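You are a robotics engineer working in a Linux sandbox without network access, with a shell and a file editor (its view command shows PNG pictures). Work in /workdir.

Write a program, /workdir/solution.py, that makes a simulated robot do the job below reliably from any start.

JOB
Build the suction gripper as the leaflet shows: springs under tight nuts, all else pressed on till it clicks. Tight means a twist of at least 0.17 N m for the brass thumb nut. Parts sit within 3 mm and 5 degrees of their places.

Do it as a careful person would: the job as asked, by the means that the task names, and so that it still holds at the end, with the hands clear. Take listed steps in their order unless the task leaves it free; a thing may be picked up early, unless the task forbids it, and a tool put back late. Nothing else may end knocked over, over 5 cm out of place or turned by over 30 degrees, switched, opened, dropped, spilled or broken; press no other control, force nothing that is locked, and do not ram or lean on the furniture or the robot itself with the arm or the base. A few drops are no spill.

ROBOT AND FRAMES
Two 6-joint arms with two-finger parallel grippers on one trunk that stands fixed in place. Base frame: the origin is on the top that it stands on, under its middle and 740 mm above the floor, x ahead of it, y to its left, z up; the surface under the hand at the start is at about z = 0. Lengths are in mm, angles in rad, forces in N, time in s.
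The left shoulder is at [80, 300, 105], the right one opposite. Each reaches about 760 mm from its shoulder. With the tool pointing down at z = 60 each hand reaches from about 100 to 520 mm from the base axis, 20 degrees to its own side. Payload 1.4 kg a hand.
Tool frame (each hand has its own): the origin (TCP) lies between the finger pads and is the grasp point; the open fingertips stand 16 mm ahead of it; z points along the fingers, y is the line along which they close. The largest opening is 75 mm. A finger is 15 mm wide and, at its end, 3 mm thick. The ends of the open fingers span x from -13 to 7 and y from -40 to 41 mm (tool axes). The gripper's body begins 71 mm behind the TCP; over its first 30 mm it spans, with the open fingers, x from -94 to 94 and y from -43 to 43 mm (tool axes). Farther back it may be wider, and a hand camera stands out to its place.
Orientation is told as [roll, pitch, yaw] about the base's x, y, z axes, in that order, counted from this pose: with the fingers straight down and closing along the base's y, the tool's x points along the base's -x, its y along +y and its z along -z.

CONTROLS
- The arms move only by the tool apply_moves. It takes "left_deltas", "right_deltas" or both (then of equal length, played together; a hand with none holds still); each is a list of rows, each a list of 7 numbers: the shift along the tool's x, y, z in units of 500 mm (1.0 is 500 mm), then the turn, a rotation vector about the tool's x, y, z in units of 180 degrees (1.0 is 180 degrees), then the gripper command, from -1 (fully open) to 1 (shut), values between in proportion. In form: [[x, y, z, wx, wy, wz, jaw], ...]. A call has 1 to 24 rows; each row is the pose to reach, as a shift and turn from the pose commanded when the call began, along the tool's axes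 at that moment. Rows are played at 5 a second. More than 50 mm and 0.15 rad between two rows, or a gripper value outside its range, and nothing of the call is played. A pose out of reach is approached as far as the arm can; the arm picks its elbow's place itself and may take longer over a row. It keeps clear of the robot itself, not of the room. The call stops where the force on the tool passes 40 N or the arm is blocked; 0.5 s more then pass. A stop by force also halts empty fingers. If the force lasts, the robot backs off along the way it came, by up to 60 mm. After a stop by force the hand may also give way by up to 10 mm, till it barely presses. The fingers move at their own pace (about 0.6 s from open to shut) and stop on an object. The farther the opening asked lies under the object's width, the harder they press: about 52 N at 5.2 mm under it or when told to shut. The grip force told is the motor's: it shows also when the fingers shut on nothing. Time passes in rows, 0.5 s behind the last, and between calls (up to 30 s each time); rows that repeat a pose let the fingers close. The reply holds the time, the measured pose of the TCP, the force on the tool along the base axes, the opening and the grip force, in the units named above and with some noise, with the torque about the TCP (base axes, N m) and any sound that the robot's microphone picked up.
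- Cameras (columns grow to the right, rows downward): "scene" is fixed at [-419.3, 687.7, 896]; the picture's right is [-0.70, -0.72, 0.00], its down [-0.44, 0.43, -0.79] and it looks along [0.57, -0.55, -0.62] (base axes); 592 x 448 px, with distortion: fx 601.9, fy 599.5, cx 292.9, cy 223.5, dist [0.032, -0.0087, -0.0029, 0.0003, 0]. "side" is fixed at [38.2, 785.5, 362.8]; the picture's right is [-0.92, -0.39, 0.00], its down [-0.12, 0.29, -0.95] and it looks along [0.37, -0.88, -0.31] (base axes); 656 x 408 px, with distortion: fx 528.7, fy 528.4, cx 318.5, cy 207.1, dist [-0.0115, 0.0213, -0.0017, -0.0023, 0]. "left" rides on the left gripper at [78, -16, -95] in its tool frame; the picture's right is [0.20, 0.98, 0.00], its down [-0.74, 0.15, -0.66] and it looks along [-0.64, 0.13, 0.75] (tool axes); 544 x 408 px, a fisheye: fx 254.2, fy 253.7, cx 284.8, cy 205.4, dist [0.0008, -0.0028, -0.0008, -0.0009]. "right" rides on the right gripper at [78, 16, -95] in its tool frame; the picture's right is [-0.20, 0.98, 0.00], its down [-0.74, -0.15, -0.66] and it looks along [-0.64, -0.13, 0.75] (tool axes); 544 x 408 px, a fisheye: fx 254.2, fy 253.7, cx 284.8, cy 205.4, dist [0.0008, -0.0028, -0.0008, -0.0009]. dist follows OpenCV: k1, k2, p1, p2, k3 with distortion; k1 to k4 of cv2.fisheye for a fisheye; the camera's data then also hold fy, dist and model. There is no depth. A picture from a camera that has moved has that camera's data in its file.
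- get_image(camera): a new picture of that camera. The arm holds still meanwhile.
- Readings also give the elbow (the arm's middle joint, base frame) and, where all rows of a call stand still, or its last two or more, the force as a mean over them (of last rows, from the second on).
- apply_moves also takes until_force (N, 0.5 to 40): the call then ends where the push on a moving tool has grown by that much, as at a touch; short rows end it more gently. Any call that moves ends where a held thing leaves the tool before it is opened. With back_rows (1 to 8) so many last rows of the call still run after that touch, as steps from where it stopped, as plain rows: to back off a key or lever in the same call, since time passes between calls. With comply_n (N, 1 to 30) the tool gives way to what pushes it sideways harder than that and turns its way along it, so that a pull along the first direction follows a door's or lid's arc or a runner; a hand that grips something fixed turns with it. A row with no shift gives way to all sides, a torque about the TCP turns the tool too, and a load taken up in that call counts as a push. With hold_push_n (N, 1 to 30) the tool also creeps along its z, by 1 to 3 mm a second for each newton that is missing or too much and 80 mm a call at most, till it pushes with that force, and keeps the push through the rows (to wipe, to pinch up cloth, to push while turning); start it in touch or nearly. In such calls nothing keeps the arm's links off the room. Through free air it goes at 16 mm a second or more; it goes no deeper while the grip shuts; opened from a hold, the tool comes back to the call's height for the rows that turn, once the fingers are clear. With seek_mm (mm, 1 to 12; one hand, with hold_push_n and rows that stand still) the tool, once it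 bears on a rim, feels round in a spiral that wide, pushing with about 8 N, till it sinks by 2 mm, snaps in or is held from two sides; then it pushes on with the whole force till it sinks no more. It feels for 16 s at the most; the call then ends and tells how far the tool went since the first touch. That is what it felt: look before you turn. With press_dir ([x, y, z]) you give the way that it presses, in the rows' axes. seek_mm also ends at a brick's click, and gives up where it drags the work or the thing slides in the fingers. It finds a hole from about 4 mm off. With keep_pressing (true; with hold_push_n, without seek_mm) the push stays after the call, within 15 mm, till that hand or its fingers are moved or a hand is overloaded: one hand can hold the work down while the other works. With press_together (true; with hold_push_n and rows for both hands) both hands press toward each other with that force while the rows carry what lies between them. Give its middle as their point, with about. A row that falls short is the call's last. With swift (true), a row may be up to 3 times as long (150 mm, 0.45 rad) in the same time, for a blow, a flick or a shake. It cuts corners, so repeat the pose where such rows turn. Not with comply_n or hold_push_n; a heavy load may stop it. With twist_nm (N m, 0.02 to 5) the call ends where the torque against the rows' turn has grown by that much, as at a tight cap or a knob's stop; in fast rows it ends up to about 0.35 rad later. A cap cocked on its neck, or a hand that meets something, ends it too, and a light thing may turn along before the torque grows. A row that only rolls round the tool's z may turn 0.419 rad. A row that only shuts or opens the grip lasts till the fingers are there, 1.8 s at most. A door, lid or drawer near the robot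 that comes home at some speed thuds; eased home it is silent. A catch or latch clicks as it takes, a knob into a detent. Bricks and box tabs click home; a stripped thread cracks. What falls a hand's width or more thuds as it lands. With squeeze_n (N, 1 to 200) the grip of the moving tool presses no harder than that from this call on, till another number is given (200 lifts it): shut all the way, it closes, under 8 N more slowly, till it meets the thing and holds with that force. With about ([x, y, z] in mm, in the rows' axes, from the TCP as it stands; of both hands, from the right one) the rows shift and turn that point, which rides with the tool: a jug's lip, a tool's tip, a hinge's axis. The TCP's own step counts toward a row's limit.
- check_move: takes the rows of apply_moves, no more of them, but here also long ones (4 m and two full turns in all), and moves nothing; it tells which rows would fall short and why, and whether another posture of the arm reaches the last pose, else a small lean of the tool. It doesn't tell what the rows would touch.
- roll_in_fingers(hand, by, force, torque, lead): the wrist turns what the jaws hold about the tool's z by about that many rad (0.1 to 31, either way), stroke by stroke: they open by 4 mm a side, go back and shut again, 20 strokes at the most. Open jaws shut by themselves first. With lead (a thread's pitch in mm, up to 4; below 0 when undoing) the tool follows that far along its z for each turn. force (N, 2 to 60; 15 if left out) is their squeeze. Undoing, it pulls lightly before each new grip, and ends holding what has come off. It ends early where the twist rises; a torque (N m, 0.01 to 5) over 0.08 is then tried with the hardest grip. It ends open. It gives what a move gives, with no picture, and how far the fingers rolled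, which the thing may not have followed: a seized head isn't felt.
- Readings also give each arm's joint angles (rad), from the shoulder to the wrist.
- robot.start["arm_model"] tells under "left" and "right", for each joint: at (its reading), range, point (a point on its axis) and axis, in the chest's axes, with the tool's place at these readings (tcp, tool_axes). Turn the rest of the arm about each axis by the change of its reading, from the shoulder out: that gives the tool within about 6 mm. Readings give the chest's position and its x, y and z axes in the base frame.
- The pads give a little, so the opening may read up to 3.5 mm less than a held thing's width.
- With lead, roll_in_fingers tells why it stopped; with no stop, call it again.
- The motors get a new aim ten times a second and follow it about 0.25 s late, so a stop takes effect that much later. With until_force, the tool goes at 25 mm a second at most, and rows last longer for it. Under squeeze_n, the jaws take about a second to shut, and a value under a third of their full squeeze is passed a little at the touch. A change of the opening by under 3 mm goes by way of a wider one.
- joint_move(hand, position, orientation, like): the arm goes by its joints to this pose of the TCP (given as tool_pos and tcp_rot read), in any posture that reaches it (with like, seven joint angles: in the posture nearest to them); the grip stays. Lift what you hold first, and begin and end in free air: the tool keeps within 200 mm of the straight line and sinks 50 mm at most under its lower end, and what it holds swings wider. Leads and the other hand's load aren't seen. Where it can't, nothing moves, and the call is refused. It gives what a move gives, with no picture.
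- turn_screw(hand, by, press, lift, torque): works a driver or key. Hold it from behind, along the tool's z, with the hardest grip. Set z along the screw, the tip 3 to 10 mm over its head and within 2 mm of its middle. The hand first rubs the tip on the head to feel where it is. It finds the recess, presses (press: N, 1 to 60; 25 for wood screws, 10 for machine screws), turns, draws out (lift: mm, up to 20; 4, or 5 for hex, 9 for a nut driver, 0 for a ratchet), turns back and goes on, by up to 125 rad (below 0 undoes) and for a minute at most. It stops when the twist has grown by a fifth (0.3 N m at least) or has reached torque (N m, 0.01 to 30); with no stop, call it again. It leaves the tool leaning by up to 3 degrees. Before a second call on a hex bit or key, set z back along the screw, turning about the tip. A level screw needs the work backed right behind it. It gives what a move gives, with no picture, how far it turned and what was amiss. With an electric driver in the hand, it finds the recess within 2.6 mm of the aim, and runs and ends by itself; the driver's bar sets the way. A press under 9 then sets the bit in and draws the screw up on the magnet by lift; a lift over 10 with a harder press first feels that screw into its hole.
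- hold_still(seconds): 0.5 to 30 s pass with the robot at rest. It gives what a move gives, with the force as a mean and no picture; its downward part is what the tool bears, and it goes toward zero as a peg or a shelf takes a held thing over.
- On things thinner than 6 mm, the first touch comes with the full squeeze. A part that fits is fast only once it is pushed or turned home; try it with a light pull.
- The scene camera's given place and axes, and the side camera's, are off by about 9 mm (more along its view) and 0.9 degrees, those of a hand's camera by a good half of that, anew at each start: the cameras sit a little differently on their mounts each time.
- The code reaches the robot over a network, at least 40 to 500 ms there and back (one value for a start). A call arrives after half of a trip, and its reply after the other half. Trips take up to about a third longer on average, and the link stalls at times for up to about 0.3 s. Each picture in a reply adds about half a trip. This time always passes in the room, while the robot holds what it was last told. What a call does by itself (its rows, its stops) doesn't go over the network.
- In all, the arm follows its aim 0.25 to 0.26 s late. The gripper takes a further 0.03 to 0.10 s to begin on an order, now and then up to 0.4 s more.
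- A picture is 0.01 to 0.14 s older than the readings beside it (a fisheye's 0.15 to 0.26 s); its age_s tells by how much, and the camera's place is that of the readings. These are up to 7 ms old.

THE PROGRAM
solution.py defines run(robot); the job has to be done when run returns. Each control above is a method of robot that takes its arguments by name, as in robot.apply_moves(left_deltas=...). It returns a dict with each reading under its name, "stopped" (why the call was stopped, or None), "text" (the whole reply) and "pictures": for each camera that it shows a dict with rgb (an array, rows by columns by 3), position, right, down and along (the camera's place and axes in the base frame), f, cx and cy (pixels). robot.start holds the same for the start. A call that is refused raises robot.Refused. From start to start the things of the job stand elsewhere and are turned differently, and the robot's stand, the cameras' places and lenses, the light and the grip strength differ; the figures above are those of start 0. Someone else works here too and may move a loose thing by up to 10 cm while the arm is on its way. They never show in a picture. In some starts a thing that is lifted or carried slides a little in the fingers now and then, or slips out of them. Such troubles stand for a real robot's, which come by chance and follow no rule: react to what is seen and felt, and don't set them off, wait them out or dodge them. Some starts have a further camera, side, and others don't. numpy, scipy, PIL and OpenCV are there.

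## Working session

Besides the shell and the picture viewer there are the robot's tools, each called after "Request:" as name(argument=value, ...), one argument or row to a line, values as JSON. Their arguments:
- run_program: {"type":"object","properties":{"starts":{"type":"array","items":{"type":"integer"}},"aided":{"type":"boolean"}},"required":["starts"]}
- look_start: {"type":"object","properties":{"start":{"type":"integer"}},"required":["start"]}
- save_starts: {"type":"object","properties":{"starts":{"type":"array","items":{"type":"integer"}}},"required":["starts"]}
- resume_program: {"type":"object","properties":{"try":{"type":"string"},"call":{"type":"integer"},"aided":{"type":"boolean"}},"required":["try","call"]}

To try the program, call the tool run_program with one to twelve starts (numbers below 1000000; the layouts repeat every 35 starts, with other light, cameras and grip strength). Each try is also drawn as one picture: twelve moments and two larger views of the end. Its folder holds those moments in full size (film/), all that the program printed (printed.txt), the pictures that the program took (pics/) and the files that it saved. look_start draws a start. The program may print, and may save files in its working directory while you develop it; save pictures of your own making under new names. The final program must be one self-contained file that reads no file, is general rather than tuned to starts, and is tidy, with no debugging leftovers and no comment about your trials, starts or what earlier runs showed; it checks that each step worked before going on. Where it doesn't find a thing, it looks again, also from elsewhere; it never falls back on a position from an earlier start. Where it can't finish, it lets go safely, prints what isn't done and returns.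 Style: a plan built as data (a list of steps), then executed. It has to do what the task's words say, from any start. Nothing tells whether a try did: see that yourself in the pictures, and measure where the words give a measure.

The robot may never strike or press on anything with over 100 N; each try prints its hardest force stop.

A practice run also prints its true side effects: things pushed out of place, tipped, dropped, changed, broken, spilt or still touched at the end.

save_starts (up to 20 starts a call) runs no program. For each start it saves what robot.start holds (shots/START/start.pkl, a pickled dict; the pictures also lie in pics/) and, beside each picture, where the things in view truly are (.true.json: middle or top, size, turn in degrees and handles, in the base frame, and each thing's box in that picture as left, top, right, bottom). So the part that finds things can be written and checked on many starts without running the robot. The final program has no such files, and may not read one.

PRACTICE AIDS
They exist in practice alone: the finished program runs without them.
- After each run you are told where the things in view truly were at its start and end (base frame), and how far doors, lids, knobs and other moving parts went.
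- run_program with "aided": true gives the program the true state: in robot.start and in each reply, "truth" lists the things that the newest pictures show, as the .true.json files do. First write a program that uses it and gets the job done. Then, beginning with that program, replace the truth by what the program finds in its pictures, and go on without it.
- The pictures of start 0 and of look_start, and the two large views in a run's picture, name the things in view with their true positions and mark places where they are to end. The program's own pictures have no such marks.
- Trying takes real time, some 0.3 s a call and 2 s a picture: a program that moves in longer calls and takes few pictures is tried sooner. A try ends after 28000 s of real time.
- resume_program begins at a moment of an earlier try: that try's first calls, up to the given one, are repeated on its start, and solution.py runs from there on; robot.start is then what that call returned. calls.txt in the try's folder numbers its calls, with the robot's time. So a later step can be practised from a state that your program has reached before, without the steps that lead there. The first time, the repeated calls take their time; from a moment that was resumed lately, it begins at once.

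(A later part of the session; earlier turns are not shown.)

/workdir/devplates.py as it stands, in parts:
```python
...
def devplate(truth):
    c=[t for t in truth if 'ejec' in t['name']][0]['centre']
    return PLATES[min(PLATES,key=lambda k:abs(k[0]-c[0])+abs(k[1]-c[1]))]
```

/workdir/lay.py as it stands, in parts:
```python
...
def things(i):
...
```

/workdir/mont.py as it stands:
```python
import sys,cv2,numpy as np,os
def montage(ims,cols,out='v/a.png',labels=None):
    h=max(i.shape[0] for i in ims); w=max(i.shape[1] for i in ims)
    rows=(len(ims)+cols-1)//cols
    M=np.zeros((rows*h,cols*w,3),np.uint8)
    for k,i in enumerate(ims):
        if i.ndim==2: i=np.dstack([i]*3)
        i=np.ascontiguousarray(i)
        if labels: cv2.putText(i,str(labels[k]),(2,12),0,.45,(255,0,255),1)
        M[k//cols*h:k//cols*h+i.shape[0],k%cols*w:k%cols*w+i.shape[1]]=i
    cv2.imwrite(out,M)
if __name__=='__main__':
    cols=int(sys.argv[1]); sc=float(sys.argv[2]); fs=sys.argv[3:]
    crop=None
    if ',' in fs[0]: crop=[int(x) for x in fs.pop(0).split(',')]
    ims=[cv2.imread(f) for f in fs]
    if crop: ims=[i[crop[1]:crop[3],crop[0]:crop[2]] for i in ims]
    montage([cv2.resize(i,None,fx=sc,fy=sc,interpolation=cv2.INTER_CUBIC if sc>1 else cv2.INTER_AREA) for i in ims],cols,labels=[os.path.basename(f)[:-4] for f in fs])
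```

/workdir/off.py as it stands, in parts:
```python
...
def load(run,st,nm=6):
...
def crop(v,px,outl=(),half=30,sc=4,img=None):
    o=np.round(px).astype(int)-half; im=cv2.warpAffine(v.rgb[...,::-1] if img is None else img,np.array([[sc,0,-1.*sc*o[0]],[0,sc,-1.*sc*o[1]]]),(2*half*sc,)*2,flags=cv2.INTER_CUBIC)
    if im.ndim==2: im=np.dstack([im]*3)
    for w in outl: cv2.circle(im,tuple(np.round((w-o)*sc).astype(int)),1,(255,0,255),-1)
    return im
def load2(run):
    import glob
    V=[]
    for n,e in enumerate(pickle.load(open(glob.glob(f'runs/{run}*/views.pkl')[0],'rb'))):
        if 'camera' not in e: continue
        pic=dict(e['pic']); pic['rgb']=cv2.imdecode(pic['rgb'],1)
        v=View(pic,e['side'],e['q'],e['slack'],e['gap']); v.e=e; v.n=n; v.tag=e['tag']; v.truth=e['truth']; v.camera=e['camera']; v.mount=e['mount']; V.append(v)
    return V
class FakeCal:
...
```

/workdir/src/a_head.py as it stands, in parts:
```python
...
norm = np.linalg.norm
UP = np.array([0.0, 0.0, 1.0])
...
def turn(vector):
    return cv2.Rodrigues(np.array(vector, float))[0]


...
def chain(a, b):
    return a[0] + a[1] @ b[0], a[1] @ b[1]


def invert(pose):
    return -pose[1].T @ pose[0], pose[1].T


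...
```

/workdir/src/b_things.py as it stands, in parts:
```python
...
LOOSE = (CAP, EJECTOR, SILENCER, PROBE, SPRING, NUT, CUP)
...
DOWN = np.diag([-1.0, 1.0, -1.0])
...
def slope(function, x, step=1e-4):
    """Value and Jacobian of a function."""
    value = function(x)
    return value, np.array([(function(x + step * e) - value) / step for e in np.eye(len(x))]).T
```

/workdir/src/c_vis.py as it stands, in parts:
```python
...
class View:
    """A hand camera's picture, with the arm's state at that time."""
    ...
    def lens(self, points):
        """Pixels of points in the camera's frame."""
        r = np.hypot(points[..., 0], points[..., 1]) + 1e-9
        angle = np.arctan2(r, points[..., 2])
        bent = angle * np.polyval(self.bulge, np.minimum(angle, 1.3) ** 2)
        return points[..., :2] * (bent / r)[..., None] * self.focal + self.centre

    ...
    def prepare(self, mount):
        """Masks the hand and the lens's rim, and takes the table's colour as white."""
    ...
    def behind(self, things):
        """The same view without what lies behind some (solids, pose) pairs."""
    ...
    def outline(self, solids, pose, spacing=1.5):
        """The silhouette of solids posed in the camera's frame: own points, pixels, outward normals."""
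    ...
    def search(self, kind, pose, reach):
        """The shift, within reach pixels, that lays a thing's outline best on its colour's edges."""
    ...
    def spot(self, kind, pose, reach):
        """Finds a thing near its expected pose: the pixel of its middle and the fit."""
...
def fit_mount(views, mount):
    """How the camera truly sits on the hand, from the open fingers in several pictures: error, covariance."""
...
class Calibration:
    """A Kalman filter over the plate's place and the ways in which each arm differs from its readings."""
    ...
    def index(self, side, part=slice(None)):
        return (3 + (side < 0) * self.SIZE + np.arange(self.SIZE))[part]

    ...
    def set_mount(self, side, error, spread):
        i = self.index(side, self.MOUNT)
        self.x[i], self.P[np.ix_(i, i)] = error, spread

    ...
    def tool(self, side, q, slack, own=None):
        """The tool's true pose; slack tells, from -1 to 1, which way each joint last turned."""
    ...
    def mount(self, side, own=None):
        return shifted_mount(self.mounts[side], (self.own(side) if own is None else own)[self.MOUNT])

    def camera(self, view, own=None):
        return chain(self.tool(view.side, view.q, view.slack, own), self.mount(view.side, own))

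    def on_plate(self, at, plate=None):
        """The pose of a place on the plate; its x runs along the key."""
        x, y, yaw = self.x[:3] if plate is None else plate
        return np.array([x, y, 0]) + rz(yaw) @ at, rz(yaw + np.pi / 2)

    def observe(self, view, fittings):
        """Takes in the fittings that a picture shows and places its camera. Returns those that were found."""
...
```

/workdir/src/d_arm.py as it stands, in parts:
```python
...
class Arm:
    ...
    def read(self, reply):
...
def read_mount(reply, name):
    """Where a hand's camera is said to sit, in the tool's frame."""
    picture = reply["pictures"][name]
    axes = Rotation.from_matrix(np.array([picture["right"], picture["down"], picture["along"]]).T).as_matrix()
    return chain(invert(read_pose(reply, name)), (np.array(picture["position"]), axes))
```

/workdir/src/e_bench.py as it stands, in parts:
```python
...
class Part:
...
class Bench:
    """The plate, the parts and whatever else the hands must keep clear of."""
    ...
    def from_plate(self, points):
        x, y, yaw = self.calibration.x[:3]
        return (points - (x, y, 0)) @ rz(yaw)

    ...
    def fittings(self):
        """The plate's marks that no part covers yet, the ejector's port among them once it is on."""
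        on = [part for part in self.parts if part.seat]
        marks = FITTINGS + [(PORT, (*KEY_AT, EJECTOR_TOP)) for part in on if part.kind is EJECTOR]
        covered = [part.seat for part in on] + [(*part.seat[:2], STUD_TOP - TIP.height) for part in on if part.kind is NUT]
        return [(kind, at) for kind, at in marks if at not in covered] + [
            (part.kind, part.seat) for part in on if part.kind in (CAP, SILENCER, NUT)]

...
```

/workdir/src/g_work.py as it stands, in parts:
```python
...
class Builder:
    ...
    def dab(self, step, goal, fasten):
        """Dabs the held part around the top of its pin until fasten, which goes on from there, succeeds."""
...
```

```bash
cd /workdir && awk '/>> do silencer/,/>> report/' runs/025_start2/out.txt | grep -v '^   ' | cut -c1-200 | head -40
```

```text
>> do silencer at (0, 24) on the plate 1 217s cpu 6
carry left silencer [196.57 284.79   0.  ] cost 0.2 lean 0.20 38 [338.58 -25.88  74.  ] True
>> pick 218s cpu 6
look 39 pick 0 [ 0. -0.  0.]
look 40 pick 0 [ 0. -0.  0.]
look 41 pick 0 [ 0. -0.  0.]
grip silencer [-3.35 -0.   23.45] tilt 0.2 true-est [-3.58 -0.91 -0.  ] tilt 0 yaw -18.0 None
>> press silencer at (0, 24) on the plate 230s cpu 6
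look 42 dab 6 [ 0.16 -0.28 -0.18]
grip silencer [-3.35 -0.   23.45] tilt 0.1 true-est [-2.03  2.33  1.6 ] tilt 0 yaw -96.0 None
push (3, 9, 2.2) from [-1.16  1.56  6.27] off [-1.02  1.7   5.5 ]
push (9, 15) from [-1.02  1.7   5.5 ] off [-3.22  4.32  0.76]
push (10, 18, 3.0) from [-3.22  4.32  0.76] off [-5.07  6.93 -6.68]
push (18, 26) from [-5.07  6.93 -6.68] off [-6.08  8.09 -9.45]
push (3, 9, 2.2) from [ 0.36 -0.68  5.51] off [-5.76  7.15 -5.47]
push (9, 15) from [-5.76  7.15 -5.47] off [-5.88  7.25 -6.62]
push (10, 18, 3.0) from [-5.88  7.25 -6.62] off [-5.62  7.51 -6.95]
push (18, 26) from [-5.62  7.51 -6.95] off [-6.58  8.64 -9.36]
push (3, 9, 2.2) from [0.14 0.46 5.1 ] off [-5.15  8.16 -5.6 ]
push (9, 15) from [-5.15  8.16 -5.6 ] off [-5.55  8.3  -6.66]
push (10, 18, 3.0) from [-5.55  8.3  -6.66] off [-5.51  8.47 -7.12]
push (18, 26) from [-5.51  8.47 -7.12] off [-6.51 10.11 -9.42]
push (3, 9, 2.2) from [-1.48  0.47  3.94] off [-3.03  2.76 -5.77]
push (9, 15) from [-3.03  2.76 -5.77] off [-2.82  2.76 -6.81]
push (10, 18, 3.0) from [-2.82  2.76 -6.81] off [-2.84  2.81 -7.16]
push (18, 26) from [-2.84  2.81 -7.16] off [-3.87  4.56 -9.46]
push (3, 9, 2.2) from [ 1.2  -1.35  4.46] off [-4.5   6.61 -5.64]
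push (9, 15) from [-4.5   6.61 -5.64] off [-4.34  6.98 -6.59]
push (10, 18, 3.0) from [-4.34  6.98 -6.59] off [-4.4   7.02 -6.99]
push (18, 26) from [-4.4   7.02 -6.99] off [-5.45  8.56 -9.41]
push (3, 9, 2.2) from [-0.16 -1.67  3.12] off [-5.28  7.09 -5.59]
push (9, 15) from [-5.28  7.09 -5.59] off [-5.49  7.19 -6.73]
push (10, 18, 3.0) from [-5.49  7.19 -6.73] off [-5.6   7.32 -7.19]
push (18, 26) from [-5.6   7.32 -7.19] off [-6.54  8.6  -9.58]
push (3, 9, 2.2) from [-0.19  0.94  4.27] off [-4.79  6.67 -5.66]
push (9, 15) from [-4.79  6.67 -5.66] off [-4.72  7.05 -6.57]
push (10, 18, 3.0) from [-4.72  7.05 -6.57] off [-4.65  7.24 -6.98]
push (18, 26) from [-4.65  7.24 -6.98] off [-5.66  8.71 -9.41]
push (3, 9, 2.2) from [ 1.34 -0.02  3.9 ] off [-3.38  6.22 -5.33]
push (9, 15) from [-3.38  6.22 -5.33] off [-3.39  6.79 -6.87]
```

```bash
cd /workdir && cat > t22.py <<'EOF'
from off import *
import glob
D=[]
for d in sorted(glob.glob('runs/025*')):
    V=load2(d[5:]+'/../'+d[5:]) if 0 else None
    V=[]
    for n,e in enumerate(pickle.load(open(d+'/views.pkl','rb'))):
        if 'camera' in e: e['n']=n; V.append(e)
    st=int(d.split('start')[1]); pl=np.array(devplates.devplate(lay.things(st%35)))
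    for i,e in enumerate(V):
        if e['tag']=='dab':
            kind=[k for k in LOOSE if k.name==e['held']][0]
            b=Bench(FakeCal(e['plate'])); tool=chain(e['camera'],invert(e['mount']))
            p,R=chain(tool,e['grip']); mid=b.from_plate(p+R[:,2]*kind.height/2)+(*pl,0)
            c=[t for t in e['truth'] if t['name']==kind.name and norm(np.array(t['centre'])-mid)<30]
            if not c: continue
            t=c[0]; w=b.calibration.on_plate(np.array(t['centre'])-(*pl,0))[0]
            D.append(dict(st=st,kind=kind.name,open=V[i-2],shut=V[i-1],over=e,true=(w-tool[0])@tool[1],tilt=t['tilt'],yaw=t['yaw']))
for d in D:
    for k in('open','shut','over'): d[k]={a:b for a,b in d[k].items() if a not in('truth',)}
pickle.dump(D,open('hand.pkl','wb')); print(len(D))
EOF
timeout 300 python3 t22.py; cat >> off.py <<'EOF'
def mkview(e):
    pic=dict(e['pic']); pic['rgb']=cv2.imdecode(pic['rgb'],1)
    v=View(pic,e['side'],e['q'],e['slack'],e['gap']); v.camera=e['camera']; v.prepare(e['mount']); v.e=e; return v
KN={k.name:k for k in LOOSE}
EOF
cat > t23.py <<'EOF'
from off import *
D=pickle.load(open('hand.pkl','rb')); ims=[];lab=[]
for d in D:
    k=KN[d['kind']]; g=d['over']['grip']; err=d['true']-(g[0]+g[1][:,2]*k.height/2)
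    if norm(err)>3.2 and d['tilt']<60:
        for t in('open','shut','over'):
            v=mkview(d[t]); pose=chain(invert(v.mount),g)
            o=v.outline(k.solids,pose,4)[1]
            ims.append(crop(v,o.mean(0),o,50,2)); lab.append('%d %s %d'%(d['st'],err.round(1),d['tilt']) if t=='over' else t)
print(len(ims))
montage(ims[:45],9,labels=lab)
EOF
timeout 300 python3 t23.py
```

```text
144
45
```

View /workdir/v/a.png

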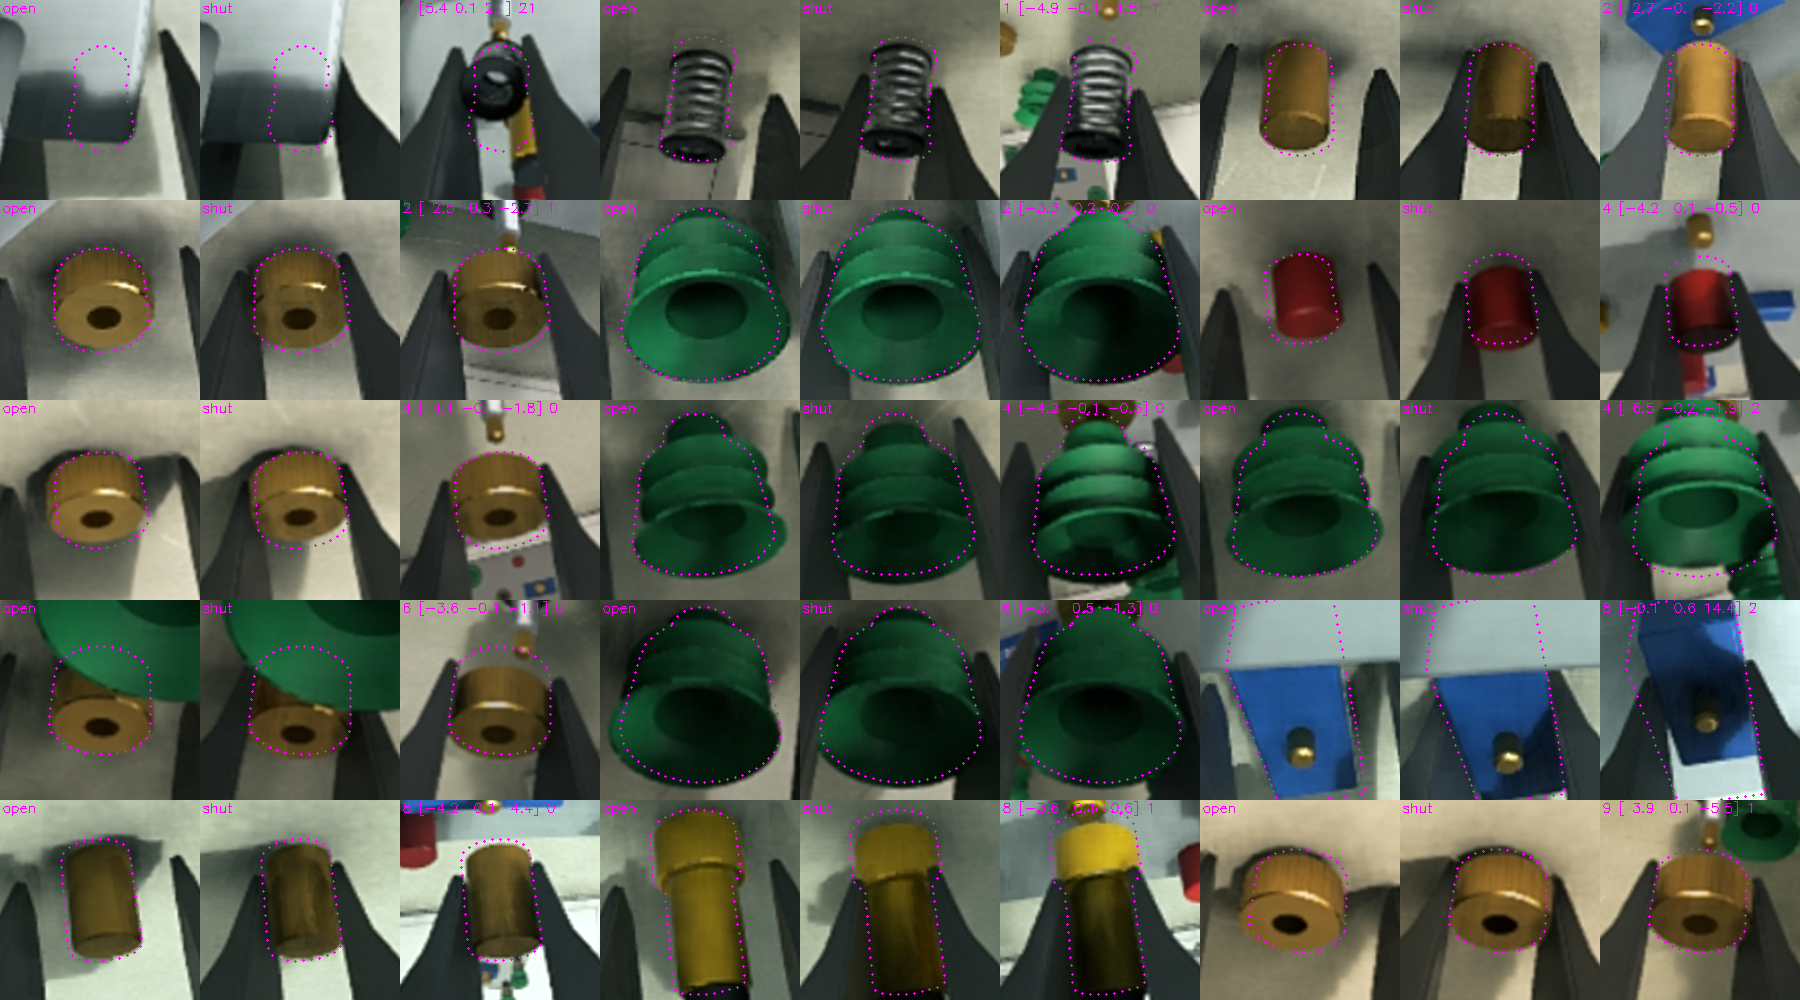

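```bash
cd /workdir && awk '/>> do silencer/,/>> report/' runs/025_start1/out.txt | grep -v '^   ' | cut -c1-200 | sed -n 2,22p; echo; awk '/>> do silencer/,/DONE/' runs/025_start6/out.txt | grep -v '^   ' | cut -c1-200 | sed -n 9,24p; echo;  awk '/>> screw/,/>> report/' runs/025_start9/out.txt | grep 'follow16\|carry\|push ' | cut -c1-150 | head -16
```

```text
carry right silencer [189.75  97.82   0.  ] cost 0.0 lean 0.10 38 [337.43 -26.94  74.  ] True
>> pick 327s cpu 9
look 39 pick 2 [-0.17  0.13 -0.43]
look 40 pick 1 [ 0.11 -0.31  0.13]
look 41 pick 0 [0.   0.01 0.  ]
grip silencer [-2.04  0.   22.84] tilt 0.1 true-est [ 0.97  0.21 -0.  ] tilt 0 yaw -55.0 None
>> press silencer at (0, 24) on the plate 347s cpu 9
look 42 dab 6 [ 0.74 -0.6  -0.36]
grip silencer [-2.04  0.   22.84] tilt 0.7 true-est [-0.04 -0.05 -0.78] tilt 1 yaw -82.0 None
push (3, 9, 2.2) from [-1.07 -1.43  8.59] off [-3.21 -3.54  5.58]
push (9, 15) from [-3.21 -3.54  5.58] off [-7.84 -8.16 -4.89]
push (10, 18, 3.0) from [-7.84 -8.16 -4.89] off [-8.88 -9.4  -8.47]
push (18, 26) from [-8.88 -9.4  -8.47] off [-10.6  -10.73 -11.39]
push (3, 9, 2.2) from [-0.47 -1.23  3.44] off [ 2.09  1.33 -2.53]
push (9, 15) from [ 2.09  1.33 -2.53] off [ 2.    0.56 -7.8 ]
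push (10, 18, 3.0) from [ 2.    0.56 -7.8 ] off [ 1.33 -0.35 -8.59]
push (18, 26) from [ 1.33 -0.35 -8.59] off [  0.08  -1.2  -11.32]
push (3, 9, 2.2) from [-0.32 -0.63  3.63] off [-1.42 -1.75 -3.82]
push (9, 15) from [-1.42 -1.75 -3.82] off [-3.5  -3.83 -8.18]
push (10, 18, 3.0) from [-3.5  -3.83 -8.18] off [-3.8  -4.03 -9.  ]
push (18, 26) from [-3.8  -4.03 -9.  ] off [ -4.37  -4.41 -11.48]

look 42 dab 5 [-1.72 -1.07 -0.06]
grip silencer [-0.51  0.   21.53] tilt 0.4 true-est [-0.19  0.29 -0.39] tilt 0 yaw -122.0 None
push (3, 9, 2.2) from [-0.04  0.67  8.48] off [-0.93  0.64  7.72]
push (3, 9, 2.2) from [-1.21  0.12  8.26] off [-1.46  0.4   7.69]
push (3, 9, 2.2) from [ 0.8  -1.37  7.62] off [ 0.33 -1.33  7.56]
push (3, 9, 2.2) from [0.83 2.06 8.65] off [0.36 1.95 7.68]
push (3, 9, 2.2) from [-0.48 -0.15  8.36] off [-0.78 -0.27  7.97]
push (3, 9, 2.2) from [ 2.7  -1.14  7.95] off [ 2.37 -1.13  7.54]
push (3, 9, 2.2) from [ 1.11 -0.07  8.34] off [0.38 0.14 7.41]
push (3, 9, 2.2) from [-0.19 -0.99  8.12] off [-0.39 -1.12  7.39]
push (3, 9, 2.2) from [-1.65  1.76  8.61] off [-3.35  0.63  7.72]
push (3, 9, 2.2) from [-1.89 -2.26  4.12] off [-2.21 -1.68  0.07]
look 43 inspect 0 [0.03 0.02 0.  ]
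inspect silencer (array([-3.1 , -4.53]), np.float64(1.0), np.float64(1.0)) true-est [-0.08  0.07  0.  ] tilt 0 yaw -121.0
DONE silencer at (0, 24) on the plate {'snap': 4} 0

push (3, 9, 2.2) from [-1.65  0.05 24.36] off [-2.   -0.02 22.  ]
push (3, 9, 3.5) from [-2.   -0.02 22.  ] off [-2.35 -0.32 21.7 ]
push (3, 9, 3.5) from [-2.35 -0.32 21.7 ] off [ 2.   -3.04 13.67]
   follow16 r 501.6 p [379.  -28.6  90.7] lag [ -5  27 -23  26   6  17] F [-2.4  0.3 -0.1] M [-0.03, 0.04, 0.03] gap 23.6 29.9  
   follow16 r 508.6 p [378.4 -26.8  94.7] lag [ -7  29 -12  20  11  20] F [-3.1 -0.3  0.2] M [0.06, 0.03, 0.02] gap 23.7 32.1  
   follow16 r 515.6 p [378.1 -26.1  95. ] lag [-7 28 -9 17 16 17] F [-1.3  0.5  0.4] M [-0.06, 0.16, 0.04] gap 23.3 31.4  
   follow16 r 522.6 p [377.6 -25.4  94.8] lag [-8 22 -1 10 17 16] F [-2.4 -0.3  0.5] M [0.05, 0.02, 0.04] gap 23.8 30.6  
   follow16 r 529.7 p [378.1 -25.8  94.4] lag [-6 20  1  9 19 19] F [-4.   0.5  0.1] M [0.06, -0.04, 0.02] gap 23.9 30.6  
   follow16 r 536.7 p [378.3 -26.2  94.7] lag [ -5  29 -12  20  19  19] F [-2.6 -0.9  0.9] M [0.0, 0.09, 0.03] gap 23.7 31.2  
   follow16 r 543.7 p [377.8 -24.9  95. ] lag [ -6  29 -11  21  24  20] F [-2.8  0.   1.7] M [0.11, -0.15, 0.03] gap 23.8 30.1  
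   follow16 r 550.8 p [378.  -25.8  94.3] lag [ -6  28 -12  21  19  20] F [-3.9 -0.2  1. ] M [0.03, 0.04, 0.03] gap 23.6 29.9  
   follow16 r 558.0 p [377.9 -25.7  93.8] lag [-7 22 -5 14 17 16] F [-1.8 -1.   1. ] M [0.07, 0.03, 0.02] gap 23.7 32.6  
   follow16 r 565.1 p [377.8 -25.5  94. ] lag [ -7  28 -13  22  19  20] F [-2.3  0.7  0.6] M [-0.06, 0.25, 0.04] gap 23.4 30.9  
push (3, 9, 2.2) from [-6.39  4.64 21.12] off [-6.42  3.14 20.4 ]
push (3, 9, 3.5) from [-6.42  3.14 20.4 ] off [-7.22  2.96 19.74]
push (3, 9, 3.5) from [-7.22  2.96 19.74] off [-7.79  1.8  20.47]
```

```bash
cd /workdir && cat > st2.py <<'EOF'
import sys,glob,re,numpy as np
np.set_printoptions(precision=1,suppress=True,linewidth=200,sign=' ',floatmode='fixed')
f=lambda s:np.array([float(x) for x in s.replace(',',' ').split()])
for d in sorted(glob.glob(f'runs/{sys.argv[1]}*')):
    L=open(d+'/out.txt').read().split('\n')
    for l in L:
        if l.startswith('carry'): arm=l.split()[1][0]
        if l.startswith('push'): off=f(re.search(r'off \[(.*?)\]',l)[1])
        if l.startswith('grip'):
            m=re.search(r'true-est \[(.*?)\]',l); g=f(m[1]) if m else None
        if l.startswith('look') and ' dab ' in l: dab=l.split(' dab ')[1]
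        if l.startswith('look') and ' inspect ' in l: ins=l.split(' inspect ')[1]
        if l.startswith('inspect') and not ('spring' in l or 'nut' in l) and g is not None and abs(g).max()<30: print(d[9:],arm,l[8:14],'resid',off+g,'dab',dab[:2],f(dab[3:-1]),'ins',ins[:2],f(ins[3:-1]),f(re.search(r'array\(\[(.*?)\]',l)[1]))
EOF
python3 st2.py 025
```

```text
start1 r blanki resid [-2.2 -1.3 -6.6] dab 6  [-0.8 -1.3 -1.0] ins 6  [ 0.8 -0.2 -0.0] [ 0.3  0.5]
start1 r blanki resid [-4.9  0.2 -2.4] dab 7  [-2.6  0.1 -0.9] ins 4  [-0.7 -2.3 -0.5] [ 1.6 -1.5]
start1 l vacuum resid [ 0.6 -0.4 -2.3] dab 4  [-1.2 -0.5 -0.9] ins 7  [ 0.6  0.1  0.1] [-0.2  0.1]
start1 l box pr resid [-0.6 -0.2 -2.5] dab 4  [-1.1 -0.4  0.0] ins 6  [ 1.0  0.9 -0.5] [-0.0  1.1]
start1 r suctio resid [ 0.1 -1.4 -3.0] dab 3  [-1.2  0.4 -0.3] ins 3  [ 0.0 -0.6  0.1] [-0.1 -1.2]
start1 r suctio resid [ 0.2 -1.5 -1.9] dab 3  [-0.5  0.8  0.2] ins 3  [-0.3  0.3  0.1] [-0.2 -1.7]
start1 r suctio resid [-0.7 -1.5 -1.1] dab 2  [ 0.1 -0.2  0.1] ins 0  [-0.0  0.0 -0.0] [-2.8  0.8]
start10 r blanki resid [-0.5 -0.3 -1.2] dab 4  [-1.9 -0.5 -0.4] ins 5  [ 0.6 -0.3 -0.1] [ 0.2 -0.4]
start10 r blanki resid [-0.7  0.3 -1.6] dab 4  [-0.6  0.3  0.1] ins 6  [ 0.6 -0.2  0.5] [ 0.1 -0.2]
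start10 r vacuum resid [-0.1  0.8 -0.8] dab 4  [ 0.1 -0.2 -0.2] ins 5  [ 0.5 -0.6  0.2] [ 0.2 -0.8]
start10 r silenc resid [-1.3  0.4 -4.2] dab 6  [-0.6  0.8 -0.2] ins 7  [ 0.8 -0.3  0.4] [ 0.0 -0.3]
start10 r box pr resid [-1.2 -1.1 -0.4] dab 6  [-0.8 -0.1 -0.1] ins 7  [-0.5  0.0 -0.2] [ 0.0  0.0]
start10 r suctio resid [-0.9 -0.2 -0.3] dab 4  [ 0.2  0.2 -0.2] ins 4  [-0.0 -0.2 -0.2] [ 0.2 -0.3]
start10 r suctio resid [-0.8 -0.6  0.1] dab 5  [-0.0  0.7 -0.8] ins 5  [ 0.3  0.1 -0.3] [ 1.4 -1.7]
start10 r suctio resid [-0.8  1.4 -0.7] dab 4  [-0.4  0.5 -0.1] ins 0  [ 0.0 -0.0  0.0] [ 1.6 -3.0]
start2 r blanki resid [-0.9  0.4 -0.4] dab 3  [ 0.2 -0.1 -0.1] ins 7  [ 0.9  0.6  0.6] [ 0.2 -0.2]
start2 r blanki resid [-1.1  0.3 -0.4] dab 6  [-0.6  0.6  0.4] ins 6  [-0.2 -0.2 -0.5] [-0.1 -0.0]
start2 l vacuum resid [-0.2  0.4 -1.7] dab 4  [-0.8  0.2 -0.3] ins 7  [ 0.2 -0.0  0.3] [-0.0  0.0]
start2 r box pr resid [ 0.4 -0.3  0.1] dab 6  [ 0.1 -1.1  0.1] ins 7  [ 2.1  0.5  1.0] [-0.5  1.2]
start2 r suctio resid [ 1.0 -0.6 -0.5] dab 3  [ 0.0  0.1  0.3] ins 3  [-0.2  0.3  0.2] [-0.8 -0.1]
start2 r suctio resid [ 1.1  0.3  1.3] dab 3  [ 0.1 -0.3  0.2] ins 2  [-0.1  0.2 -0.3] [-2.0  2.1]
start2 r suctio resid [ 0.3 -0.1  0.6] dab 4  [-0.4 -0.1 -0.5] ins 3  [ 0.6  0.1  0.2] [ 0.2 -1.0]
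start3 r blanki resid [-1.0  0.6 -1.5] dab 7  [-1.4  0.4 -0.5] ins 5  [ 0.9 -0.8  0.2] [ 0.1  0.1]
start3 r blanki resid [ 1.0  0.1 -1.0] dab 4  [-0.0  0.1  0.2] ins 6  [-0.5  0.6  0.0] [ 0.1  0.2]
start3 l vacuum resid [-0.4 -0.1 -0.8] dab 4  [ 0.2 -0.3 -0.3] ins 6  [-0.1 -0.8 -0.1] [-0.5 -0.5]
start3 l silenc resid [-0.2 -0.8 -0.5] dab 6  [-0.3 -0.5  0.0] ins 7  [ 0.1  1.3 -0.1] [-0.1  0.1]
start3 l box pr resid [-0.8 -0.6 -1.6] dab 6  [-0.4 -0.9 -0.5] ins 6  [ 0.3  0.6  0.1] [-0.3  0.4]
start3 l suctio resid [-0.8  0.1 -1.2] dab 4  [ 0.3  0.3 -0.2] ins 4  [-0.1 -0.3 -0.1] [ 0.2 -0.4]
start3 r suctio resid [ 1.0 -0.1  0.2] dab 2  [-0.7 -0.6 -0.7] ins 1  [-0.1 -0.0 -0.1] [ 0.1 -0.5]
start4 r blanki resid [-0.7  0.7 -1.0] dab 5  [-1.7  0.5 -0.4] ins 4  [ 1.9 -0.2  0.7] [-0.4 -1.2]
start4 r blanki resid [-1.4 -0.1 -0.2] dab 6  [-0.8 -0.3  0.1] ins 7  [ 0.6  0.0  0.6] [ 0.3  0.1]
start4 r vacuum resid [-0.8 -0.2 -0.2] dab 4  [ 0.8 -0.6 -0.4] ins 6  [ 0.4  1.1  0.1] [ 0.5 -0.9]
start4 r silenc resid [-0.6 -0.2 -1.5] dab 6  [ 0.1  0.4 -0.0] ins 8  [ 0.4 -0.2 -0.1] [ 0.2  0.4]
start4 r box pr resid [-0.5 -0.8 -0.7] dab 6  [ 0.5 -0.3 -0.1] ins 7  [ 0.2  0.4  0.0] [-0.1  0.1]
start4 r suctio resid [ 0.5 -0.0 -0.3] dab 4  [ 0.1  0.1 -0.1] ins 4  [-0.1  0.1 -0.3] [-0.5 -0.0]
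start4 r suctio resid [-0.2  1.1  0.4] dab 2  [ 0.1  0.3  0.3] ins 2  [ 0.1 -0.2 -0.1] [ 1.3  0.8]
start6 r blanki resid [ 0.1 -0.7 -2.8] dab 7  [ 0.1  0.3 -0.2] ins 6  [-0.3 -0.6 -0.2] [-0.1  0.4]
start6 r blanki resid [-0.7 -0.0 -1.0] dab 5  [-0.2  0.3 -0.1] ins 7  [-0.2  0.3  0.1] [ 0.1 -0.0]
start6 l vacuum resid [-2.4 -0.9 -1.2] dab 4  [-1.7  1.1 -1.1] ins 0  [ 0.0 -0.0  0.0] [-2.7 -4.1]
start6 l silenc resid [-2.4 -1.4 -0.3] dab 5  [-1.7 -1.1 -0.1] ins 0  [ 0.0  0.0  0.0] [-3.1 -4.5]
start6 l box pr resid [-0.7  0.5 -1.9] dab 6  [-0.2  0.6 -0.5] ins 0  [ 0.0 -0.0  0.0] [ 0.8 -4.3]
start6 l suctio resid [-0.2  1.3 -2.7] dab 4  [ 0.6  0.4 -0.4] ins 4  [-0.3 -0.6  0.2] [-0.0 -0.7]
start6 r suctio resid [ 0.2 -0.9 -1.5] dab 4  [-2.1  0.7 -0.8] ins 3  [ 0.2 -0.0  0.3] [ 0.9 -2.2]
start6 l suctio resid [-1.0  2.2 -1.7] dab 3  [ 0.3  1.1  0.7] ins 0  [-0.0 -0.0 -0.0] [ 0.9 -5.3]
start8 r blanki resid [ 0.0 -0.1 -0.8] dab 3  [ 0.8 -0.3 -0.6] ins 6  [-0.3 -0.3  0.3] [-0.2  0.1]
start8 r blanki resid [-0.6 -0.3 -1.0] dab 4  [-0.6  0.1  0.1] ins 6  [-0.3 -0.2  0.1] [ 0.1  0.1]
start8 r vacuum resid [-1.8 -0.5 -1.3] dab 3  [-0.1 -0.2 -0.2] ins 4  [ 0.4  0.4  0.3] [ 0.4 -0.9]
start8 r silenc resid [-2.3  0.0 -2.5] dab 8  [-1.8 -0.1 -0.2] ins 8  [-0.8 -0.5 -0.2] [ 0.1 -1.0]
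start8 r box pr resid [-3.4 -0.7 -1.4] dab 5  [-0.6  0.3 -0.3] ins 7  [-0.6  0.3 -0.2] [-0.3  0.1]
start8 r suctio resid [-0.8  0.6 -1.4] dab 2  [-0.2 -0.1 -0.1] ins 3  [ 0.6 -0.4 -0.2] [-1.2 -0.3]
start8 r suctio resid [ 0.3  0.2 -0.2] dab 4  [-0.4  0.0 -0.6] ins 4  [ 0.2  0.2 -0.3] [ 0.6 -0.8]
start8 r suctio resid [-0.7  0.7 -0.4] dab 3  [-0.3  0.8 -0.4] ins 2  [ 0.2 -0.5 -0.1] [ 1.0 -1.5]
start9 r blanki resid [-1.4  1.3 -3.7] dab 4  [-1.3 -1.0 -0.8] ins 0  [ 0.0  0.0  0.0] [ 2.3 -4.3]
start9 r blanki resid [-0.4 -1.3 -3.6] dab 0  [ 0.0 -0.0  0.0] ins 4  [-1.2 -1.7 -1.7] [-0.0  0.5]
start9 l vacuum resid [-0.2  0.3 -1.3] dab 4  [-0.8  0.3 -0.6] ins 6  [ 0.4 -0.9  0.3] [-0.7 -0.1]
start9 l silenc resid [-0.6  0.2  0.2] dab 5  [-0.3  0.0  0.2] ins 7  [ 0.6  0.0  0.5] [ 0.2 -0.8]
start9 r box pr resid [ 0.2 -0.3 -3.2] dab 4  [ 0.1 -0.3 -0.2] ins 6  [ 0.1 -0.0 -0.5] [-0.2  0.6]
start9 r suctio resid [-2.9 -2.2 -5.5] dab 2  [-1.2 -1.1 -0.3] ins 0  [ 0.0  0.0  0.0] [ 3.9  6.0]
start9 r suctio resid [-2.0 -2.9 -3.3] dab 4  [ 1.8  0.6  2.2] ins 1  [ 0.2  0.1 -0.9] [-0.2  3.1]
```

```bash
cd /workdir && cat > t24.py <<'EOF'
# gather fitting observations with a wide per-view gate
from off import *
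import glob
OUT={}
for d in sorted(glob.glob('runs/025*')):
    st=int(d.split('start')[1]); s0=pickle.load(open(f'shots/{st}/start.pkl','rb'))
    E=pickle.load(open(d+'/views.pkl','rb')); MV=pickle.load(open(d+'/moves.pkl','rb'))
    Calibration.LOCAL_SPREAD=np.array([1.5]*3+[.006]*3)
    cal=Calibration({1:read_mount(s0,'left'),-1:read_mount(s0,'right')}); mo={}
    for sg,es in((1,E[:7]),(-1,E[7:14])):
        mo[sg]=fit_mount([mkview(e) for e in es],cal.mounts[sg]); cal.set_mount(sg,*mo[sg])
    cal.x[:3]=E[0]['plate']; O=[]
    for n,e in enumerate(E):
        if 'camera' not in e: continue
        if (st,n)>(9,80) and st==9: break
        v=mkview(e); b=Bench(cal); b.parts=[Part(KN[a],p,s) for a,p,s in e['parts']]
        v.camera=cal.camera(v)
        if e['held']: v=v.behind([(KN[e['held']].solids,chain(cal.tool(v.side,v.q,v.slack),e['grip']))])
        f=cal.observe(v,b.fittings()); v.camera=cal.camera(v); ob=[]
        for kind,at in f:
            px,fit=v.spot(kind,cal.on_plate(at),3); ob.append((kind.name,np.array(at)+UP*kind.height/2,px,fit.support))
        if len(ob)>=3: O.append(dict(n=n,side=v.side,q=v.q,slack=v.slack,tag=e['tag'],held=e['held'],ob=ob,move=e['move'],focal=v.focal,centre=v.centre,bulge=v.bulge,age=e['pic'].get('age_s')))
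    OUT[st]=dict(O=O,mounts=cal.mounts,mo=mo,x=cal.x,MV=MV,plate=devplates.devplate(lay.things(st))); print(st,len(E),len(O),flush=True)
pickle.dump(OUT,open('obs.pkl','wb'))
EOF
timeout 550 python3 t24.py
```

```text
1 114 43
10 156 64
2 146 52
3 150 58
4 183 61
6 155 58
8 112 38
9 222 35
```

```bash
cd /workdir && cat > t25.py <<'EOF'
from off import *
D=pickle.load(open('obs.pkl','rb'))
class L: lens=View.lens
LIN=[]
for st,d in D.items():
    cal=Calibration(d['mounts']); cal.x=d['x'].copy()
    for sg in(1,-1): cal.x[cal.index(sg,cal.LOCAL)]=0; cal.x[cal.index(sg,cal.PLAY)]=0
    c0=Calibration(d['mounts'])
    for sg in (1,-1):
        c0.set_mount(sg,*d['mo'][sg]); idx=np.r_[0:14,20:26]; V=[]
        for o in d['O']:
            if o['side']!=sg: continue
            l=L(); l.focal,l.centre,l.bulge=o['focal'],o['centre'],o['bulge']
            P=np.array([x[1] for x in o['ob']])+(*d['plate'],0); px=np.array([x[2] for x in o['ob']]).ravel()
            def f(z):
                own=cal.own(sg); own[idx]+=z[:20]; t=cal.tool(sg,o['q']+z[20:26],0,own); t=(t[0]+z[26:29],turn(z[29:32])@t[1])
                p,R=chain(t,cal.mount(sg,own)); return l.lens((P-p)@R).ravel()
            val,J=slope(f,np.zeros(32),1e-5)
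            r=px-val+J[:,:20]@(cal.own(sg)-c0.own(sg))[idx]
            Jt=slope(lambda q:chain(cal.tool(sg,q,0),(np.array([0,0,22.]),DOWN))[0],o['q'])[1]
            V.append(dict(o,r=r,J=J,Jt=Jt,hist=[m for m in d['MV'][:o['move']] if m['side']==sg][-3:]))
        i=c0.index(sg)[idx]
        LIN.append(dict(st=st,side=sg,V=V,P=c0.P[np.ix_(i,i)],zero=cal.own(sg)[:6]))
pickle.dump(LIN,open('lin.pkl','wb'))
EOF
timeout 550 python3 t25.py; cat > t26.py <<'EOF'
from off import *
from scipy.linalg import block_diag
LIN=pickle.load(open('lin.pkl','rb'))
def run(feats,name,loc=(.3,.001),show=False):
    tot=0;n=0;ev=0;res=[]
    for A in LIN:
        rows=[];sp=None
        for v in A['V']:
            F=[f(v,A) for f in feats]; sp=np.concatenate([np.broadcast_to(s,m.shape[1]) for m,s in F])
            H=np.hstack([v['J'][:,:20]]+[v['J'][:,20:26]@m if m.shape[0]==6 and len(v['r'])!=6 or m.shape[0]==6 else m for m,s in F])
            C=np.eye(len(v['r']))*.25**2+v['J'][:,26:]@np.diag([loc[0]**2]*3+[loc[1]**2]*3)@v['J'][:,26:].T
            W=np.linalg.cholesky(np.linalg.inv(C)).T; rows.append((W@H,W@v['r'],H,v)); ev+=np.linalg.slogdet(C)[1]
        H=np.vstack([r[0] for r in rows]); y=np.concatenate([r[1] for r in rows]); P=block_diag(A['P'],np.diag(sp**2))
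        I=H.T@H+np.linalg.inv(P); x=np.linalg.solve(I,H.T@y); ev+=((y-H@x)**2).sum()+x@np.linalg.solve(P,x)+np.linalg.slogdet(I@P)[1]
        e=np.concatenate([v['r']-h@x for _,_,h,v in rows]); tot+=(e**2).sum(); n+=len(e); res.append(e.std())
        A['res']=[v['r']-h@x for _,_,h,v in rows]
        if show: print(A['st'],A['side'],len(rows),'%.2f'%e.std(),(x[20:]*1000).round(1))
    print(name,'rms %.3f'%np.sqrt(tot/n),'-2logev %.0f'%ev)
play=lambda v,A:(np.diag(v['slack']),.003)
gain=lambda v,A:(np.diag(v['q']-Calibration.REST),.01)
def harm(k,s): return lambda v,A:(np.hstack([np.diag(np.sin(k*v['q'])),np.diag(np.cos(k*v['q']))]),s)
lag=lambda v,A:(np.diag(v['hist'][-1]['aim']-v['hist'][-1]['q']),.1)
if __name__=='__main__':
    run([play],'play',show=True)
    run([lag],'lag')
    run([play,lag],'play lag')
    run([play,gain],'gain')
    for k in(1,2,3,4,6,10): run([play,harm(k,.004/k**.5)],'harm%d'%k)
EOF
timeout 550 python3 t26.py
```

```text
1 1 16 0.66 [-1.6 -1.9 -0.1  0.  -1.7 -1.3]
1 -1 27 0.81 [-1.6 -2.1 -0.4 -1.3 -2.7 -0.8]
10 1 9 0.88 [-2.  -0.3  0.1  0.5 -1.6 -5.1]
10 -1 55 0.71 [-1.9 -1.6  0.3 -2.8 -2.7 -0.5]
2 1 28 0.66 [-2.1 -1.3 -0.  -1.  -2.6 -1.5]
2 -1 24 0.79 [-2.  -1.   1.2 -2.4 -2.  -1.3]
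3 1 32 0.80 [-1.6 -1.4 -0.7 -1.  -2.7 -1. ]
3 -1 26 0.72 [-1.9 -0.5  0.2 -0.1 -2.1 -0.9]
4 1 6 0.30 [-2.8 -0.7  2.1 -0.  -2.8 -0.7]
4 -1 55 0.89 [-3.4 -0.5  0.6 -3.7 -1.8 -1.6]
6 1 37 0.99 [-1.2 -2.7  0.1 -3.4 -0.7 -2. ]
6 -1 21 0.76 [-2.5 -1.5 -0.7 -1.8 -1.7 -1.4]
8 1 7 0.62 [-3.1 -1.6  0.4 -0.4 -3.6 -3.2]
8 -1 31 0.59 [-3.2 -1.1 -0.8 -2.  -1.2 -1.2]
9 1 18 0.71 [-2.5 -2.2 -1.2 -4.6 -2.  -2.7]
9 -1 17 2.05 [-2.1  0.   1.6 -1.4 -1.3 -1.4]
play rms 0.874 -2logev 3139
lag rms 0.861 -2logev 3275
play lag rms 0.775 -2logev 2478
gain rms 0.845 -2logev 2921
harm1 rms 0.844 -2logev 2880
harm2 rms 0.827 -2logev 2790
harm3 rms 0.805 -2logev 2721
harm4 rms 0.783 -2logev 2599
harm6 rms 0.772 -2logev 2496
harm10 rms 0.767 -2logev 2526
```

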